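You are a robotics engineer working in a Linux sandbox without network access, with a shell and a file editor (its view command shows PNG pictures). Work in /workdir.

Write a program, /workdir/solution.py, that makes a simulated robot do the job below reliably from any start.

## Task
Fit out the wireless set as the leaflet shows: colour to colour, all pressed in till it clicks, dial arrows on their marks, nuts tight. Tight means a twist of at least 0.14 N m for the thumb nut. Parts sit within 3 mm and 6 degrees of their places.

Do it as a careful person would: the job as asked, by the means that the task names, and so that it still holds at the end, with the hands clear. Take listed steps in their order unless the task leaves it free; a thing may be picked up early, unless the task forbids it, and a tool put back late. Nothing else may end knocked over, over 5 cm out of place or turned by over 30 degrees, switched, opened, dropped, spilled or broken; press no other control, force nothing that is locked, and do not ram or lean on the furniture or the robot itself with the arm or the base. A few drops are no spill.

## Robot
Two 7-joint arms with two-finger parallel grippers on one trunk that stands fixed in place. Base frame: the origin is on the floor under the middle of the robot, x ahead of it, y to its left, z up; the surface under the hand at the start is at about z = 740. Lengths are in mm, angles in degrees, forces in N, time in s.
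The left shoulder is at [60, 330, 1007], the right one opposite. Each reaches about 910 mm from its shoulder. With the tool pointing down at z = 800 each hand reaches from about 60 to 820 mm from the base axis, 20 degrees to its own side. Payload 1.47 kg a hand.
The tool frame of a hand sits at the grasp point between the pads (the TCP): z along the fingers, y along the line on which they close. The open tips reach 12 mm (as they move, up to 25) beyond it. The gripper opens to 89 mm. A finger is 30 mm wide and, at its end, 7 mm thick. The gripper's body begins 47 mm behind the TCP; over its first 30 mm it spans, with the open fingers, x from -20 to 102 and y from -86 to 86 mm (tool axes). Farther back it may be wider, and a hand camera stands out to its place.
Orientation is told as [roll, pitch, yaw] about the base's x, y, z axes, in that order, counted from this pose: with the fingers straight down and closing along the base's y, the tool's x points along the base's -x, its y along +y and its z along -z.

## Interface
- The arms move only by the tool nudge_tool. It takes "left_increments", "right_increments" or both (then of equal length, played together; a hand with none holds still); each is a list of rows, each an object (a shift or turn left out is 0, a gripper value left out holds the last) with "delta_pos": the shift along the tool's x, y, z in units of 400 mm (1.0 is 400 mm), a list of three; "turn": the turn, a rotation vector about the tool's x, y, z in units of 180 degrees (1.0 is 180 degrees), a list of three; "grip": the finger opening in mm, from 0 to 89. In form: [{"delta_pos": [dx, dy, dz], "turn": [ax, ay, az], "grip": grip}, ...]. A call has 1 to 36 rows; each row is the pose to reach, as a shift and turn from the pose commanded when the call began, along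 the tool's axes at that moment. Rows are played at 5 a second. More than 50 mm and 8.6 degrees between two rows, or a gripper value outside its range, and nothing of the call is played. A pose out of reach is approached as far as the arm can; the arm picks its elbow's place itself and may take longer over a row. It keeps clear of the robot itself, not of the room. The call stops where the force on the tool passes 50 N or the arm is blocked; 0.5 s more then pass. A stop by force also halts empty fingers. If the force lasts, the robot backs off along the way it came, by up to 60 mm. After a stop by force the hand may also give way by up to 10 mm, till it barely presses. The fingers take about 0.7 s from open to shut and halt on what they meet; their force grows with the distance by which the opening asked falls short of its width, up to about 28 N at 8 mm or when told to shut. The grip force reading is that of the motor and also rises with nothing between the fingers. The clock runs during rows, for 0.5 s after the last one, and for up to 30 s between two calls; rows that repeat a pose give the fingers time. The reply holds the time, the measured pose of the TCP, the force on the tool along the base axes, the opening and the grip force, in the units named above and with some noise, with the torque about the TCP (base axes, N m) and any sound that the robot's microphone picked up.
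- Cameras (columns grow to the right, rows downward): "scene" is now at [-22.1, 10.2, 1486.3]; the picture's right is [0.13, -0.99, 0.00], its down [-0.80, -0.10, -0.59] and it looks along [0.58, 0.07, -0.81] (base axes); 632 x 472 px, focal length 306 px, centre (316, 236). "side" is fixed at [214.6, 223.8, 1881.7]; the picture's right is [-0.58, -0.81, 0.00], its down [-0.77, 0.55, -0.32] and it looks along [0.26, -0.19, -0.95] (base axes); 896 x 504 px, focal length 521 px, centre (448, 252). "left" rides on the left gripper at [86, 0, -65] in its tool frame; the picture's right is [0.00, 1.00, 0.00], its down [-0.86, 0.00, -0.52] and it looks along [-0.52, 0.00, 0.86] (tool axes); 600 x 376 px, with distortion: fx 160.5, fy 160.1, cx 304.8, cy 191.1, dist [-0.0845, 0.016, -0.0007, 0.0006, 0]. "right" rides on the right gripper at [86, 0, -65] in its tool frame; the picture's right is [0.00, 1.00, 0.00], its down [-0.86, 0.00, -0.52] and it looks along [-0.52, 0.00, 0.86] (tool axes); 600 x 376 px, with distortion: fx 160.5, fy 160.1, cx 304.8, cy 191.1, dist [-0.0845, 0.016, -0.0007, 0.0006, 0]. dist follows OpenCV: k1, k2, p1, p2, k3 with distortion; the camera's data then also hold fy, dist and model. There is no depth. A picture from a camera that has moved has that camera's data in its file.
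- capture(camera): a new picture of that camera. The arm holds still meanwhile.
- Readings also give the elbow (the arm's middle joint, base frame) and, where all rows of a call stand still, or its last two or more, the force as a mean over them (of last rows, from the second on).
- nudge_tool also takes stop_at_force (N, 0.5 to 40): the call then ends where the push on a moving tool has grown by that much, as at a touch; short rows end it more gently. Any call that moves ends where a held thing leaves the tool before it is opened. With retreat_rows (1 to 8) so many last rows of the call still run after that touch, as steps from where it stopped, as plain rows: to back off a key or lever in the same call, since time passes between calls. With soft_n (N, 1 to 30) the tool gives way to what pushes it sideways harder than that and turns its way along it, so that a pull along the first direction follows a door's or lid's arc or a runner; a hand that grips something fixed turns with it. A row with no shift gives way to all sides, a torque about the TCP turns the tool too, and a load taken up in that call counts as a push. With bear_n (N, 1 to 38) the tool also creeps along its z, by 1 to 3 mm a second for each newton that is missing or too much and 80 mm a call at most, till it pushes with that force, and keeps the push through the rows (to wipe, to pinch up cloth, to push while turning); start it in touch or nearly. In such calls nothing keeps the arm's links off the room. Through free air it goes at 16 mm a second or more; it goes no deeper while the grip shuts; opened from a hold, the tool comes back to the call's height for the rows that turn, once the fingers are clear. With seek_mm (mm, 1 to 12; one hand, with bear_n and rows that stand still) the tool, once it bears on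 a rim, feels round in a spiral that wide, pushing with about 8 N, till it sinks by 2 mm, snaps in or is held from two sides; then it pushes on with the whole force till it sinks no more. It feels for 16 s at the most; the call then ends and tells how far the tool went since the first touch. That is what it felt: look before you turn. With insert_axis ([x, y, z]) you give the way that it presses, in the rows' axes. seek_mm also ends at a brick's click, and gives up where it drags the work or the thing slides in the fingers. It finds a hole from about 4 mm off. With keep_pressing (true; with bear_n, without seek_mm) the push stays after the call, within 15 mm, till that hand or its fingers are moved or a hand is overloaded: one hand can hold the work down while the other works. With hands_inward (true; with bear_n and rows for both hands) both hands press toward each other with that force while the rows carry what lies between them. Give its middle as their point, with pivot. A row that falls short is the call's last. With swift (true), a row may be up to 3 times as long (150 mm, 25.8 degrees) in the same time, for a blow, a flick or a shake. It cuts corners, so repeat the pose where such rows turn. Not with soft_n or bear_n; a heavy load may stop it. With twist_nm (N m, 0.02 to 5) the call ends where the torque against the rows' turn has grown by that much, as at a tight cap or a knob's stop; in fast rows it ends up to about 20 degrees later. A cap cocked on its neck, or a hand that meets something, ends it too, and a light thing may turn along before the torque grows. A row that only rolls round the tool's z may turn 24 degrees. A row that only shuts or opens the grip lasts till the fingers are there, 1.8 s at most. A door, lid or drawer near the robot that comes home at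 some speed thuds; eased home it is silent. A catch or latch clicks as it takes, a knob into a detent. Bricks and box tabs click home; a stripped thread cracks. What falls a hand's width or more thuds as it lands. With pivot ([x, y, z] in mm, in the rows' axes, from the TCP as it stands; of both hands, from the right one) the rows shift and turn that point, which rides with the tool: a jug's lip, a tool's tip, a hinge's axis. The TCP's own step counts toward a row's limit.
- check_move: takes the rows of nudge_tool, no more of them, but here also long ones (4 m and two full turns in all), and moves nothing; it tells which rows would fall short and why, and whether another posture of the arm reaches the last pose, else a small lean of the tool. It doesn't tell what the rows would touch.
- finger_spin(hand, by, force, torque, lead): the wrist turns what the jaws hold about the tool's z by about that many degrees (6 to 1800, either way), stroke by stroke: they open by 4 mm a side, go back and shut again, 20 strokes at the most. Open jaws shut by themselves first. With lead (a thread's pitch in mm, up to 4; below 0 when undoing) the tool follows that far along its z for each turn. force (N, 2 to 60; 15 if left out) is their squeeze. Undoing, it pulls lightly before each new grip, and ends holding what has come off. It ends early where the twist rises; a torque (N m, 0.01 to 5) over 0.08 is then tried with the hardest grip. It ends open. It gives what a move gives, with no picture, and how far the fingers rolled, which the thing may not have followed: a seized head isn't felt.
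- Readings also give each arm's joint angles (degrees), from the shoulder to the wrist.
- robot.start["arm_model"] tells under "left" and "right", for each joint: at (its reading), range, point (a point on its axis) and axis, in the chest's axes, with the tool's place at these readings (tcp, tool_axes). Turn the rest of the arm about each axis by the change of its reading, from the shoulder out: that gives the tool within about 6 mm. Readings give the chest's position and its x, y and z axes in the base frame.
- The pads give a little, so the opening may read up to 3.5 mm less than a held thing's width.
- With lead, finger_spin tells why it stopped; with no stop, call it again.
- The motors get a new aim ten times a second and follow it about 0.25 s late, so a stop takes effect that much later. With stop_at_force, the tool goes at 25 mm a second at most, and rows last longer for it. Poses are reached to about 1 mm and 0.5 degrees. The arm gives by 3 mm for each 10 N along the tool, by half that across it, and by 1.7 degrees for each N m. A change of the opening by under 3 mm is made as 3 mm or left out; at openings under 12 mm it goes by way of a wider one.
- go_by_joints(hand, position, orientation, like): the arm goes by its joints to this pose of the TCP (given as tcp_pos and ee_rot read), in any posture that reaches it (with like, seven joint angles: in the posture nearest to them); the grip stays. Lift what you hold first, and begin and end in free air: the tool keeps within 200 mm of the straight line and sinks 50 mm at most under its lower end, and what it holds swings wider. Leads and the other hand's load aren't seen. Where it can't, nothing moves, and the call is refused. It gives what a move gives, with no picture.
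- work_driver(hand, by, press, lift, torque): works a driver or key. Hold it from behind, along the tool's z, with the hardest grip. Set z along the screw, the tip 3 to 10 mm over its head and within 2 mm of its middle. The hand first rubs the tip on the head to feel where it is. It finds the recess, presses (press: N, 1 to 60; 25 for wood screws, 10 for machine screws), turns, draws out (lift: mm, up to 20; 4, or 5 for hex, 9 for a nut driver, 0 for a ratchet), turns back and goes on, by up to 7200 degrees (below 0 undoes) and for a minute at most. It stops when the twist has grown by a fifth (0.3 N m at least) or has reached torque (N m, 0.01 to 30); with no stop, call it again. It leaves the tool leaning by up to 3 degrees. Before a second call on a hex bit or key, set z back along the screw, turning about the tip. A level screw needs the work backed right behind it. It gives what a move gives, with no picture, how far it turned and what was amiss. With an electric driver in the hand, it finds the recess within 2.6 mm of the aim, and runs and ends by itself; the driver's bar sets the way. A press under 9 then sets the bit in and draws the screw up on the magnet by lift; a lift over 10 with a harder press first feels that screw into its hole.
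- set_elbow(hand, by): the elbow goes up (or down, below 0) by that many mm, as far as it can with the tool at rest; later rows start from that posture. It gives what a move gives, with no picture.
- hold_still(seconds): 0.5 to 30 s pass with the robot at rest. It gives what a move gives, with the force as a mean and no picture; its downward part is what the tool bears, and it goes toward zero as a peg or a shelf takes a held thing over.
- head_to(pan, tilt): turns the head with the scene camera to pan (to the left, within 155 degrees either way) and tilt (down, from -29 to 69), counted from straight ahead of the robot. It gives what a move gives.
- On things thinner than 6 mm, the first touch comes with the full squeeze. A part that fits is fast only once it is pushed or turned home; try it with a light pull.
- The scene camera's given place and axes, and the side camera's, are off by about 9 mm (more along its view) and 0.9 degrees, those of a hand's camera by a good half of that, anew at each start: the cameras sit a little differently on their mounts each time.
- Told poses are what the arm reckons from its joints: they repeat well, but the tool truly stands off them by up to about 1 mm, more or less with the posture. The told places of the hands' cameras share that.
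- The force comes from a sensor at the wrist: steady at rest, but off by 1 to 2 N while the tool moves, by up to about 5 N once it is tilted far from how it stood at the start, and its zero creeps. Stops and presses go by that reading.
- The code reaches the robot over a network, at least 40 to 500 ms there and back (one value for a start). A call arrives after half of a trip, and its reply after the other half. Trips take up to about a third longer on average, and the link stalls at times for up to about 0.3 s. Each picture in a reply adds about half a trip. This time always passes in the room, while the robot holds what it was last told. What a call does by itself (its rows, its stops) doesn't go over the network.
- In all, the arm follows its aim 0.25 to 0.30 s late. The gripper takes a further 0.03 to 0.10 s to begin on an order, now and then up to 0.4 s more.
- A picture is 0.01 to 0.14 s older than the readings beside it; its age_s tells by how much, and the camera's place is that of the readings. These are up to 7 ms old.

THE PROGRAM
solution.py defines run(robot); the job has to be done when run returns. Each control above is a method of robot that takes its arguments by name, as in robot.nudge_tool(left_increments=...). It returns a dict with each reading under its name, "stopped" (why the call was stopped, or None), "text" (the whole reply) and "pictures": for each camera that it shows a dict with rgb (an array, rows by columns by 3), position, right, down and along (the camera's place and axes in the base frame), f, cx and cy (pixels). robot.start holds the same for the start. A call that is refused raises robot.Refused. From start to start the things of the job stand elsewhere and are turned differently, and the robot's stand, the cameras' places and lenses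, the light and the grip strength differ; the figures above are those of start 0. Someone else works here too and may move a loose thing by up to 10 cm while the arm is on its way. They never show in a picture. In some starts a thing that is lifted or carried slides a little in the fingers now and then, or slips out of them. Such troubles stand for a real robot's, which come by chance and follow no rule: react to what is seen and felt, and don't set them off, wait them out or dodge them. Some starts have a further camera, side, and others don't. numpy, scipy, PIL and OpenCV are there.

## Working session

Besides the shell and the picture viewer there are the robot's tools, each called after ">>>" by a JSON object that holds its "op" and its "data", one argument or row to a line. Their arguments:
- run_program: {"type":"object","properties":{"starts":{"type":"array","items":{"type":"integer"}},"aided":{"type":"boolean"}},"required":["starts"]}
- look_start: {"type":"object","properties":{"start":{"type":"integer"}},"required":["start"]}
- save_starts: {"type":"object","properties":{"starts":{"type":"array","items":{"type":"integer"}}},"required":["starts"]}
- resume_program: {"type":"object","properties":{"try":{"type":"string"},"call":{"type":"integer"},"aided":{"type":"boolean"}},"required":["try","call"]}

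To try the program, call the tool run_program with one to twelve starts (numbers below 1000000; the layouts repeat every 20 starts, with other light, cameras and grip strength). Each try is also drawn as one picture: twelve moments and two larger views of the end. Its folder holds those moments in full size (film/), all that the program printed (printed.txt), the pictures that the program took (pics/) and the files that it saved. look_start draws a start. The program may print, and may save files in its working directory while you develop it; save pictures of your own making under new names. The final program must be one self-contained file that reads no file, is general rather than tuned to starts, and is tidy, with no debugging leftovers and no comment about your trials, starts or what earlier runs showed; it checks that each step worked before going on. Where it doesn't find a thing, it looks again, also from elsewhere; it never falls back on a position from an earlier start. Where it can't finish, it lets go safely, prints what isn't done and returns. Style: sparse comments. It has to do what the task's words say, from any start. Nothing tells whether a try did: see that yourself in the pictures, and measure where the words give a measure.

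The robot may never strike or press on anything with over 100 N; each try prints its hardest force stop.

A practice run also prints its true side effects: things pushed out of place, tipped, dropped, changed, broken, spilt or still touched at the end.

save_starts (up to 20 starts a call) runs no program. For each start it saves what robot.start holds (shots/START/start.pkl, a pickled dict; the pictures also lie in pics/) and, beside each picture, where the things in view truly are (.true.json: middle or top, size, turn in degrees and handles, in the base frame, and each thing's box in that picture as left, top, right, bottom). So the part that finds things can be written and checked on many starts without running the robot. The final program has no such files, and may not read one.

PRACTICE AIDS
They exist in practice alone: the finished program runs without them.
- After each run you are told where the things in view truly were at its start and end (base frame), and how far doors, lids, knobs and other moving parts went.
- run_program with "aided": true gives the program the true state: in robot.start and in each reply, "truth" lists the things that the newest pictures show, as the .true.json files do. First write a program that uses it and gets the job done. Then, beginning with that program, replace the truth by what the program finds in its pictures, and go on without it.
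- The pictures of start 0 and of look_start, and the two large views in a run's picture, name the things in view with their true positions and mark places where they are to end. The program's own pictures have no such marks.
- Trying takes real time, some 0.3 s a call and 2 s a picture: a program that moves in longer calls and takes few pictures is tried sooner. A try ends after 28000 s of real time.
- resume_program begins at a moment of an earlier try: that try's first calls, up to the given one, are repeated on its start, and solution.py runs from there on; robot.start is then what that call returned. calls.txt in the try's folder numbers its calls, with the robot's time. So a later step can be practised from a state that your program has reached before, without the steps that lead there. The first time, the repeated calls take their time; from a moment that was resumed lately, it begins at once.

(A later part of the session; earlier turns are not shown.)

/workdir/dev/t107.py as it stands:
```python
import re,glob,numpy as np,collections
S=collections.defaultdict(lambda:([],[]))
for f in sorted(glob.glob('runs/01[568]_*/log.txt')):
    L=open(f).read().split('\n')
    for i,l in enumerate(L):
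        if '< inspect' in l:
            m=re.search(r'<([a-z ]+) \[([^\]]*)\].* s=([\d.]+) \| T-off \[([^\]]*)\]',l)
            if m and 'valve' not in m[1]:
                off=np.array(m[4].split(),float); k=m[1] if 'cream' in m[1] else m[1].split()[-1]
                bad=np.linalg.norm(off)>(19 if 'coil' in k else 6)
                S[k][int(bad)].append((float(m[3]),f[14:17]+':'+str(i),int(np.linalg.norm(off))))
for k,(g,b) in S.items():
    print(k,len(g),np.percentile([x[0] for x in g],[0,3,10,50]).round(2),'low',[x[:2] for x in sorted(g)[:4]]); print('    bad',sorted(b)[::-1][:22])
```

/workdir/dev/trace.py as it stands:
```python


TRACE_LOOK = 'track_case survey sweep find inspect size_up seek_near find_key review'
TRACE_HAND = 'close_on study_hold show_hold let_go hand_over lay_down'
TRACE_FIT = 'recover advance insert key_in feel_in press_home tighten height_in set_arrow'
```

```bash
cd /workdir && sed -i "s/r'<(\[a-z \]+) /r'\\\\] <([a-z ]+) /" dev/t107.py && python dev/t107.py | sed "s/'//g; s/, /,/g" | cut -c1-480
```

```text
link 43 [0.43 0.53 0.54 0.63] low [(0.43,613:195),(0.53,616:100),(0.53,804:117),(0.53,812:122)]
    bad []
nut 97 [0.45 0.5  0.55 0.69] low [(0.45,814:174),(0.5,601:214),(0.5,612:636),(0.5,714:1145)]
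    bad []
cartridge 37 [0.54 0.56 0.58 0.65] low [(0.54,803:294),(0.56,709:330),(0.57,711:244),(0.58,803:414)]
    bad []
knob 78 [0.46 0.48 0.53 0.66] low [(0.46,804:638),(0.47,604:474),(0.47,813:482),(0.49,613:471)]
    bad [(0.7,600:578,54),(0.53,815:364,507),(0.52,804:84,96),(0.51,804:500,98),(0.5,615:615,517),(0.49,804:541,106),(0.49,804:461,95),(0.47,615:511,521),(0.44,815:516,510),(0.44,615:645,520)]
dial 78 [0.39 0.42 0.45 0.54] low [(0.39,803:591),(0.41,703:962),(0.42,601:629),(0.42,702:483)]
    bad [(0.56,703:878,195),(0.55,703:850,189),(0.55,703:807,193),(0.52,703:697,191),(0.49,703:587,175),(0.47,703:643,180),(0.46,703:473,171)]
plug 146 [0.45 0.48 0.55 0.69] low [(0.45,707:914),(0.46,707:212),(0.47,600:961),(0.47,700:246)]
    bad [(0.59,803:976,11),(0.46,700:1008,10)]
coil 84 [0.32 0.4  0.54 0.62] low [(0.32,805:1531),(0.32,805:2021),(0.32,805:2301),(0.48,807:888)]
    bad [(0.28,805:2064,33)]
cream coil 55 [0.41 0.42 0.43 0.57] low [(0.41,807:1094),(0.41,819:1045),(0.42,613:984),(0.42,707:224)]
    bad [(0.42,719:76,398),(0.41,719:931,399),(0.41,609:1114,300),(0.39,609:1370,296),(0.37,609:1095,303),(0.34,804:1766,231),(0.32,804:1471,21),(0.32,609:1139,299),(0.31,804:1726,224)]
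```

```bash
cd /workdir && grep -n "" runs/018_start804/log.txt | sed -n '1240,1372p' | grep -v "size_up\|STRAY\|g 8[89]\.[0-9] *\(\[.stops.*\)\?[0-9]*s$" | sed "s/\['stops so far[^]]*\]//; s/  */ /g; s/\[ /[/g" | cut -c1-200 | head -70
```

```text
1240: > fit_hold left <cream coil [610.4 156.3 896.7] z[0 0 100] x-90 s=0.50 | T-off [-1.4 0.7 -14.7] yaw=-90.0 tilt=7> [v907]
1241: < fit_hold [[609.3 156.4 896.4] z[-64 0 77] x-90 0.54 0.40] cpu 0.0
1242: > show_hold left <cream coil [610.4 156.3 896.7] z[0 0 100] x-90 s=0.50 | T-off [-1.4 0.7 -14.7] yaw=-90.0 tilt=7>
1243: #908 go_by l t=1945 [429.4 -0.6 1080.4] [0. 0. 45.] F [0.2 1. -1.4] g 18.8 4s
1244: #909 go_by l t=1947 [481.7 60.3 990.1] [-0. -0. 90.] F [0.2 0.8 -1.2] g 18.8 3s
1249: > fit_hold left <cream coil [481.8 60.2 952.1] z[0 0 100] x0 s=0.50 | T-off [0.2 -1.2 -14.1] yaw=0.0 tilt=7> [v911 v914 v916]
1250: < fit_hold [[481.6 59.6 951.7] z[0 3 100] x-0 0.60 0.55] cpu 0.2
1251: < show_hold left <cream coil [481.8 60.2 952.1] z[0 0 100] x0 s=0.50 | T-off [0.2 -1.2 -14.1] yaw=0.0 tilt=7> cpu 0.7
1252: < study_hold [605.9 121.1 0. ] z[0 0 100] x-90 left <cream coil [481.8 60.2 952.1] z[0 0 100] x0 s=0.50 | T-off [0.2 -1.2 -14.1] yaw=0.0 tilt=7> cpu 0.8
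1253: #917 go_by l t=1962 [611. 155.9 949.8] [-0. 0. -180.] F [0. 0.9 -1.3] g 18.8 4s
1254: #918 nudge l t=1964 [611.2 156.2 934. ] [-0. 0. 180.] F [0.2 1.1 -1.3] g 18.8 2s
1255: #919 nudge l t=1965 [611.3 156.2 934.5] [-0. 0. 180.] F [0.2 1.1 -1.4] g 18.8 1s
1256: > feel_in left <cream coil [611.5 156.3 896.5] z[0 0 100] x90 s=0.50 | T-off [1.5 -0.3 -14.5] yaw=90.0 tilt=7> seat cream coil [610.9 156.1 872.5] z[0 0 100] x90 0
1257: #920 nudge l t=1966 [611.2 156.1 925.1] [-0. 0. 180.] F [0.2 1. -1.6] g 18.8 2s
1258: #921 nudge l t=1975 [611.7 163.8 913.3] [0. 1. -179.] F [1.5 -0.5 6.6] g 19.2 {'bear_n': 12, 'seek_mm': 3} ['the left tool went since the first touch: [-0.8, 9.0, -0.5]', 'stops so far: 1, the h
1259: < feel_in False left <cream coil [612.2 163.5 875.3] z[-1 1 100] x91 s=0.50 | T-off [2.8 -0.5 -13.3] yaw=91.0 tilt=9> cpu 0.0
1260: #922 nudge l t=1977 [609.8 166.3 928.5] [0. 0. -179.] F [-0.1 0.9 -1.5] g 19.2 3s
1261: #923 nudge l t=1978 [611.8 163.1 934.2] [0. 1. -179.] F [0.4 1. -1.6] g 19.2 2s
1262: > show_hold left <cream coil [612.5 162.8 896.2] z[-1 1 100] x91 s=0.50 | T-off [2.5 -0.8 -13.2] yaw=91.0 tilt=10>
1263: #924 go_by l t=1980 [481.2 59.8 990.1] [1. 1. 91.] F [0.1 1.1 -1.3] g 19.2 4s
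1270: > fit_hold left <cream coil [480.8 59.1 952.1] z[1 2 100] x1 s=0.50 | T-off [-0.8 -2.1 -14.1] yaw=1.0 tilt=10> [v926 v930 v933]
1271: < fit_hold [[481.1 58.7 951.9] z[2 -33 94] x1 0.51 0.50] cpu 0.1
1272: < show_hold left <cream coil [480.8 59.1 952.1] z[1 2 100] x1 s=0.50 | T-off [-0.8 -2.1 -14.1] yaw=1.0 tilt=10> cpu 2.0
1273: #934 go_by l t=2000 [611.1 155.9 949.2] [0. 0. 180.] F [0.2 1. -1.1] g 19.2 4s
1274: #935 nudge l t=2001 [610.7 156.3 934.3] [0. -0. 180.] F [0.2 1. -1.4] g 19.2 2s
1275: > study_hold left <cream coil [610.8 156.3 896.3] z[0 0 100] x90 s=0.50 | T-off [3.2 -0.3 -13.3] yaw=90.0 tilt=9>
1276: > fit_hold left <cream coil [610.8 156.3 896.3] z[0 0 100] x90 s=0.50 | T-off [3.2 -0.3 -13.3] yaw=90.0 tilt=9> [v936]
1277: < fit_hold [[611.5 156.3 896.5] z[64 0 76] x90 0.80 0.62] cpu 0.0
1278: > show_hold left <cream coil [610.8 156.3 896.3] z[0 0 100] x90 s=0.50 | T-off [3.2 -0.3 -13.3] yaw=90.0 tilt=9>
1279: #937 go_by l t=2003 [429.9 180. 1080.5] [0. -0. 135.] F [-0.1 0.7 -1.5] g 18.8 3s
1280: #938 go_by l t=2005 [481. 59.7 989.4] [-0. -0. 90.] F [0.2 1.1 -1.4] g 18.8 3s
1285: > fit_hold left <cream coil [481.1 59.7 951.4] z[0 0 100] x-0 s=0.50 | T-off [0.9 -1.7 -19.4] yaw=0.0 tilt=6> [v940 v943 v945]
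1286: < fit_hold [[481.5 59.6 944.8] z[0 0 100] x-0 0.59 0.40] cpu 0.1
1287: < show_hold left <cream coil [481.5 59.6 944.8] z[0 0 100] x-0 s=0.50 | T-off [0.5 -1.6 -12.8] yaw=0.0 tilt=6> cpu 0.6
1288: < study_hold [605.7 121.5 0. ] z[0 0 100] x-90 left <cream coil [481.5 59.6 944.8] z[0 0 100] x-0 s=0.50 | T-off [0.5 -1.6 -12.8] yaw=0.0 tilt=6> cpu 0.7
1289: #946 go_by l t=2017 [430.2 179.6 1080.2] [0. 0. 135.] F [0.1 0.8 -1.7] g 18.8 3s
1290: #947 go_by l t=2019 [611.2 156.6 956.4] [-0. -0. 180.] F [0.1 1. -1.6] g 18.8 3s
1291: #948 nudge l t=2021 [611.1 156.9 941.7] [-0. -0. 180.] F [0. 0.8 -1. ] g 0.0 row 2 (left): the held thing left the tool 2s
1292: ~ the left hand was stopped: stopped in row 2 (left hand): the held thing left the tool; the commanded
1293: ! insert TROUBLE the left hand was stopped: stopped in row 2 (left hand): the held thing left the tool; the commanded pose is now the measured one
1294:! advance TROUBLE the left hand was stopped: stopped in row 2 (left hand): the held thing left the tool; the commanded pose is now the measured one
1295:> recover seat cream coil
1296: ~ the cream coil slipped out
1297: > height_in <cream coil [611. 156.3 872.5] z[0 0 100] x-90 s=0.50 | T-off [37. 25.7 -23.5] yaw=112.0 tilt=60> seat cream coil
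1306: < height_in cpu 0.8
1307: > seek_near <cream coil None s=0.50 > [611.1 157. 896.5]
1315: > find [<cream coil None s=0.50 >] [v962 v965 v968 v971] [611.1 157. 833. ]
1316: < find [<cream coil [656.3 190.2 856.1] z[35 60 72] x113 s=0.58 | T-off [-8.3 -8.2 -7.1] yaw=112.0 tilt=60>] cpu 1.4
1317: < seek_near <cream coil [656.3 190.2 856.1] z[35 60 72] x113 s=0.58 | T-off [-8.3 -8.2 -7.1] yaw=112.0 tilt=60> cpu 2.0
1318:< recover cpu 2.8
1319:> track_case
1324:< track_case cpu 0.5
1325:> advance <cream coil [656.3 190.2 856.1] z[35 60 72] x113 s=0.58 | T-off [-8.3 -8.2 -7.1] yaw=112.0 tilt=60> seat cream coil
1326: > inspect <cream coil [656.3 190.2 856.1] z[35 60 72] x113 s=0.58 | T-off [-8.3 -8.2 -7.1] yaw=112.0 tilt=60>
1334: < inspect [v980 v983 v986] <cream coil [656.4 189.2 856. ] z[37 62 69] x113 s=0.63 | T-off [-8.4 -7.2 -7. ] yaw=112.0 tilt=60> cpu 1.2
1335: > route <cream coil [656.4 189.2 856. ] z[37 62 69] x113 s=0.63 | T-off [-8.4 -7.2 -7. ] yaw=112.0 tilt=60> seat cream coil True
1336: < route move 3.7 ['grip left w19 [0. -9.3 26.8] z[0 -26 -97] x-90'] -> [610.6 156.5 872.5] z[0 0 100] x90 SEAT cpu 0.2
1337: > close_on <cream coil [656.4 189.2 856. ] z[37 62 69] x113 s=0.63 | T-off [-8.4 -7.2 -7. ] yaw=112.0 tilt=60> grip left w19 [0. -9.3 26.8] z[0 -26 -97] x-90
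1339: #988 go_by l t=2088 [660.2 221. 916.7] [33. -18. -168.] F [0.2 -3.4 12.4] g 87.2 2s
1341: ~ the left arm was stopped: it met something
1342: ! close_on TROUBLE the left arm was stopped: it met something
1343:! advance TROUBLE the left arm was stopped: it met something
1344:> recover seat cream coil
1345:< recover cpu 0.0
1346:> track_case
1352:< track_case cpu 0.5
1353:> advance <cream coil [656.4 189.2 856. ] z[37 62 69] x113 s=0.63 | T-off [-8.4 -7.2 -7. ] yaw=112.0 tilt=60> seat cream coil
1354: > inspect <cream coil [656.4 189.2 856. ] z[37 62 69] x113 s=0.63 | T-off [-8.4 -7.2 -7. ] yaw=112.0 tilt=60>
1362: < inspect [v999 v1002 v1005] <cream coil [656.1 189.4 855.7] z[37 61 70] x-67 s=0.62 | T-off [-8.1 -7.4 -6.7] yaw=112.0 tilt=60> cpu 1.2
1363: > route <cream coil [656.1 189.4 855.7] z[37 61 70] x-67 s=0.62 | T-off [-8.1 -7.4 -6.7] yaw=112.0 tilt=60> seat cream coil True
```

```bash
cd /workdir; grep -n "" runs/018_start804/log.txt | sed -n '1520,1590p' | grep -v "size_up\|STRAY\|g 8[89]\.[0-9] *\(\[.stops.*\)\?[0-9]*s$" | sed "s/\['stops so far[^]]*\]//; s/  */ /g; s/\[ /[/g; s/s=0.[0-9]* //" | cut -c1-180 | tail -42
```

```text
1537: #1155 nudge l t=2351 [429.7 49. 1021.4] [0. 40. 119.] F [0. 1. -0.8] g 33.6 2s
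1538: #1156 nudge l t=2352 [426. 54.6 1060.4] [0. 40. 119.] F [0. 0.8 -1.3] g 33.6 2s
1539: < let_go left cpu 0.0
1540: #1157 go_by l t=2354 [329.6 440.8 1130.2] [-0. 0. 120.] F [-0.1 0.5 -0.8] g 33.6 3s
1541: < hand_over left cpu 0.4
1542: > show_hold right <cream coil [431.5 43.2 968.9] z[48 -86 18] x29 | T-off [-5.5 10.8 -6.9] yaw=29.0 tilt=65>
1543: #1158 go_by r t=2356 [481.7 59.6 990.2] [0. -50. 89.] F [-0.5 0.1 -1.6] g 19.2 2s
1549: > fit_hold right <cream coil [482.4 96.7 979.5] z[-2 -98 18] x-1 | T-off [0.6 12.3 -6.5] yaw=-1.0 tilt=64> [v1161 v1164 v1166]
1550: < fit_hold [[482.1 97.6 979.3] z[-1 -64 77] x-1 0.47 0.41] cpu 0.1
1551: < show_hold right <cream coil [482.4 96.7 979.5] z[-2 -98 18] x-1 | T-off [0.6 12.3 -6.5] yaw=-1.0 tilt=64> cpu 0.6
1552: > insert right <cream coil [482.4 96.7 979.5] z[-2 -98 18] x-1 | T-off [0.6 12.3 -6.5] yaw=-1.0 tilt=64> seat cream coil arr(2, 4, 4)
1553: #1167 go_by r t=2373 [605. 157. 1000.5] [-0. 30. -179.] F [-0.5 0.2 -0.8] g 19.2 5s
1554: #1168 go_by r t=2375 [604.9 157.3 950.3] [-0. 30. -179.] F [-0.6 -0.1 -0.7] g 19.2 2s
1555: #1169 nudge r t=2376 [605.2 157.2 935.1] [-0. 30. -179.] F [-0.4 -0.1 -0.6] g 19.2 2s
1556: > study_hold right <cream coil [609. 157.3 896.7] z[0 0 100] x91 | T-off [4. -0.3 -12.7] yaw=91.0 tilt=15>
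1557: > fit_hold right <cream coil [609. 157.3 896.7] z[0 0 100] x91 | T-off [4. -0.3 -12.7] yaw=91.0 tilt=15> [v1170]
1558: < fit_hold [[611.5 157.4 899.1] z[0 0 100] x91 0.75 0.62] cpu 0.0
1559: < study_hold [604.4 122. 0. ] z[0 0 100] x-89 cpu 0.1
1560: #1171 nudge r t=2377 [605.2 157.1 935.4] [-0. 30. -179.] F [-0.7 -0.3 -0.4] g 19.2 1s
1561: > feel_in right <cream coil [609. 157.2 897. ] z[0 0 100] x91 | T-off [4. -0.2 -13. ] yaw=91.0 tilt=15> seat cream coil [608.9 157. 872.5] z[0 0 100] x91 0
1562: #1172 nudge r t=2379 [605.2 157.1 925.9] [-0. 30. -179.] F [-0.5 0.2 -0.8] g 19.2 1s
1563: #1173 nudge r t=2394 [614.4 158.5 917.1] [-0. 30. -180.] F [0. -0.9 7.5] g 19.2 {'bear_n': 12, 'seek_mm': 3} ['the right tool went since the first touch: [7.9, 1.6, -1.7]', '
1564: < feel_in False right <cream coil [618.2 158.6 878.7] z[0 0 100] x91 | T-off [1.8 -0.6 -12.7] yaw=91.0 tilt=11> cpu 0.0
1565: #1174 nudge r t=2395 [614. 157.4 917.5] [0. 30. -178.] F [4.3 4. -11.7] g 18.8 3s
1566: #1175 nudge r t=2397 [613.6 156.9 918. ] [1. 29. -179.] F [7.4 5.7 -24.4] g 19.2 3s
1567: > show_hold right <cream coil [616.8 156.5 879.5] z[1 1 100] x90 | T-off [3.2 0.5 -12.5] yaw=91.0 tilt=12>
1568: #1176 go_by r t=2399 [480.7 0.1 1100.6] [1. 29. 121.] F [-0.8 -0.5 -0.3] g 19.6 5s
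1569: #1177 go_by r t=2400 [482.1 59.7 990. ] [1. 29. 121.] F [-0.1 -0.1 -0.6] g 19.6 1s
1577: > fit_hold right <cream coil [483.3 56.7 951.5] z[2 -1 100] x30 | T-off [7.7 -0.7 -22.5] yaw=34.0 tilt=13> [v1179 v1183 v1187]
1578: < fit_hold [[484.8 53.8 943.4] z[2 -1 100] x30 0.44 0.28] cpu 0.1
1579: < show_hold right <cream coil [484.8 53.8 943.4] z[2 -1 100] x30 | T-off [6.2 2.2 -14.4] yaw=34.0 tilt=13> cpu 1.6
1580: #1188 go_by r t=2424 [481.2 -0.3 1099.2] [1. 29. 121.] F [0. -0.8 -0.3] g 19.6 2s
1581: #1189 go_by r t=2426 [600.3 157.6 957.8] [-0. 30. -179.] F [-0.6 0.3 -1.1] g 19.6 2s
1582: #1190 nudge r t=2427 [600.3 157.3 942.8] [-0. 30. -179.] F [-0.9 0.1 -0.7] g 19.6 1s
1583: > study_hold right <cream coil [608.2 157.6 896. ] z[0 0 100] x91 | T-off [1.8 5.4 -15. ] yaw=94.0 tilt=13>
1584: ~ the set has moved
1585: ! study_hold TROUBLE the set has moved
1586: ! insert TROUBLE the set has moved
1587:! advance TROUBLE the set has moved
1588:> recover seat cream coil
1589: #1192 nudge r t=2430 [600.4 157.5 967.6] [-0. 30. -179.] F [-0.7 0. -0.7] g 19.6 3s
1590: > show_hold right <cream coil [608.3 157.8 920.8] z[0 0 100] x91 | T-off [1.7 5.2 -14.8] yaw=93.0 tilt=13>
```

```bash
cd /workdir && wc -l src/*.py && cat mk.sh
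```

```text
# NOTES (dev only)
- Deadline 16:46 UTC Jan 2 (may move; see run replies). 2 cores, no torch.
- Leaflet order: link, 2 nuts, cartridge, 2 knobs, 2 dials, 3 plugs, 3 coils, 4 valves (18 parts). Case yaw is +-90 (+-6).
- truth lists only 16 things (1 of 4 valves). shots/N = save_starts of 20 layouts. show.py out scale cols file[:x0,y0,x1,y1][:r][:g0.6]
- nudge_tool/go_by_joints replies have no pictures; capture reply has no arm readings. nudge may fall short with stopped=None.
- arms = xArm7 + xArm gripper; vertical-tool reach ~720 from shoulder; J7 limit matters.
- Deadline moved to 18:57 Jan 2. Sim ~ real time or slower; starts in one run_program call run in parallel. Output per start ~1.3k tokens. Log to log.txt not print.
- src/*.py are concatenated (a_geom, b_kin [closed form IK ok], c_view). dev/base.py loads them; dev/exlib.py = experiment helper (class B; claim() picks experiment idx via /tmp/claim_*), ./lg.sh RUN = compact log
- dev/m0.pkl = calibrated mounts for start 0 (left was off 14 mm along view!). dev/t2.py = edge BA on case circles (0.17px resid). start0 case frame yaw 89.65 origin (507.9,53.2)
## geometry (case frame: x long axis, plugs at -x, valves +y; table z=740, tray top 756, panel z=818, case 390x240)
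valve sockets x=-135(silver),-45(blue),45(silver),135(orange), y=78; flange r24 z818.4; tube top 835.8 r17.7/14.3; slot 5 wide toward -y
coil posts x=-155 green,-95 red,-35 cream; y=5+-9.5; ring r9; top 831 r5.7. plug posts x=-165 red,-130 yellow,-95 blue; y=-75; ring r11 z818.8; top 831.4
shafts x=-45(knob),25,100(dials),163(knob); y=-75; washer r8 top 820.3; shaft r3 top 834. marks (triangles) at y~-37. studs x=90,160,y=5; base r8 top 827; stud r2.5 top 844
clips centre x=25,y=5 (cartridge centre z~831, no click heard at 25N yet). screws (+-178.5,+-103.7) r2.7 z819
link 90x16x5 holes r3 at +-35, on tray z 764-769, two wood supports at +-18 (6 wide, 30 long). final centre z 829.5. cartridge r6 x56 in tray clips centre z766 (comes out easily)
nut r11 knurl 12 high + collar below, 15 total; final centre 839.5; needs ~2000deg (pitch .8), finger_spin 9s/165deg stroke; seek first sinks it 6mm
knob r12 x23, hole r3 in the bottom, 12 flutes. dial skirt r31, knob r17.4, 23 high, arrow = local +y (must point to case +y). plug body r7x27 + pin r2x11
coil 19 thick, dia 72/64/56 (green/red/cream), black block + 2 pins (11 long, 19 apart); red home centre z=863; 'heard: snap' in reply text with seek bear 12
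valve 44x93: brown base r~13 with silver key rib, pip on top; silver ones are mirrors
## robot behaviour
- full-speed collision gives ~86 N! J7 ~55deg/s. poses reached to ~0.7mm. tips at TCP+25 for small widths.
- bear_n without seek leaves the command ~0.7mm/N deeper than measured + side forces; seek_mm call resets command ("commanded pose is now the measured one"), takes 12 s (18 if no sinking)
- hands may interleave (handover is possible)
gripper (tool frame): pad 30 wide x37 long, 7 thick at tip(9 from 10 back); tip(w)=12+sqrt(55^2-(35.5-(89-w)/2)^2)-42; knuckle z -18..-45, y w/2-2..w/2+17; linkage corner z-50,y=w/2+40;
 body z<-47: y+-48, x+-20 widening to +-38 at z-140; camera = 20mm cube centred (91.7,0,-74.4) on a stalk => camera-low tilt up to ~42deg on a table, camera-high ~65
   105 src/a_geom.py
    66 src/b_kin.py
    88 src/c_solid.py
   100 src/d_view.py
   146 src/e_case.py
   137 src/f_shape.py
    97 src/g_fit.py
   145 src/h_room.py
   234 src/i_find.py
   273 src/j_arm.py
   132 src/k_grasp.py
   194 src/l_plan.py
   348 src/m_look.py
   486 src/n_job.py
  2551 total
# mk.sh [SUBSETS expr | clean]
cd /workdir; rm -f /tmp/claim_*
cat src/*.py > solution.py
if [ "$1" != clean ]; then (cat dev/trace.py; echo "SUBSETS = ${1:-None}"; cat dev/wrap.py) >> solution.py; fi
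python -c "import ast;ast.parse(open('solution.py').read())"; wc -l solution.py
```

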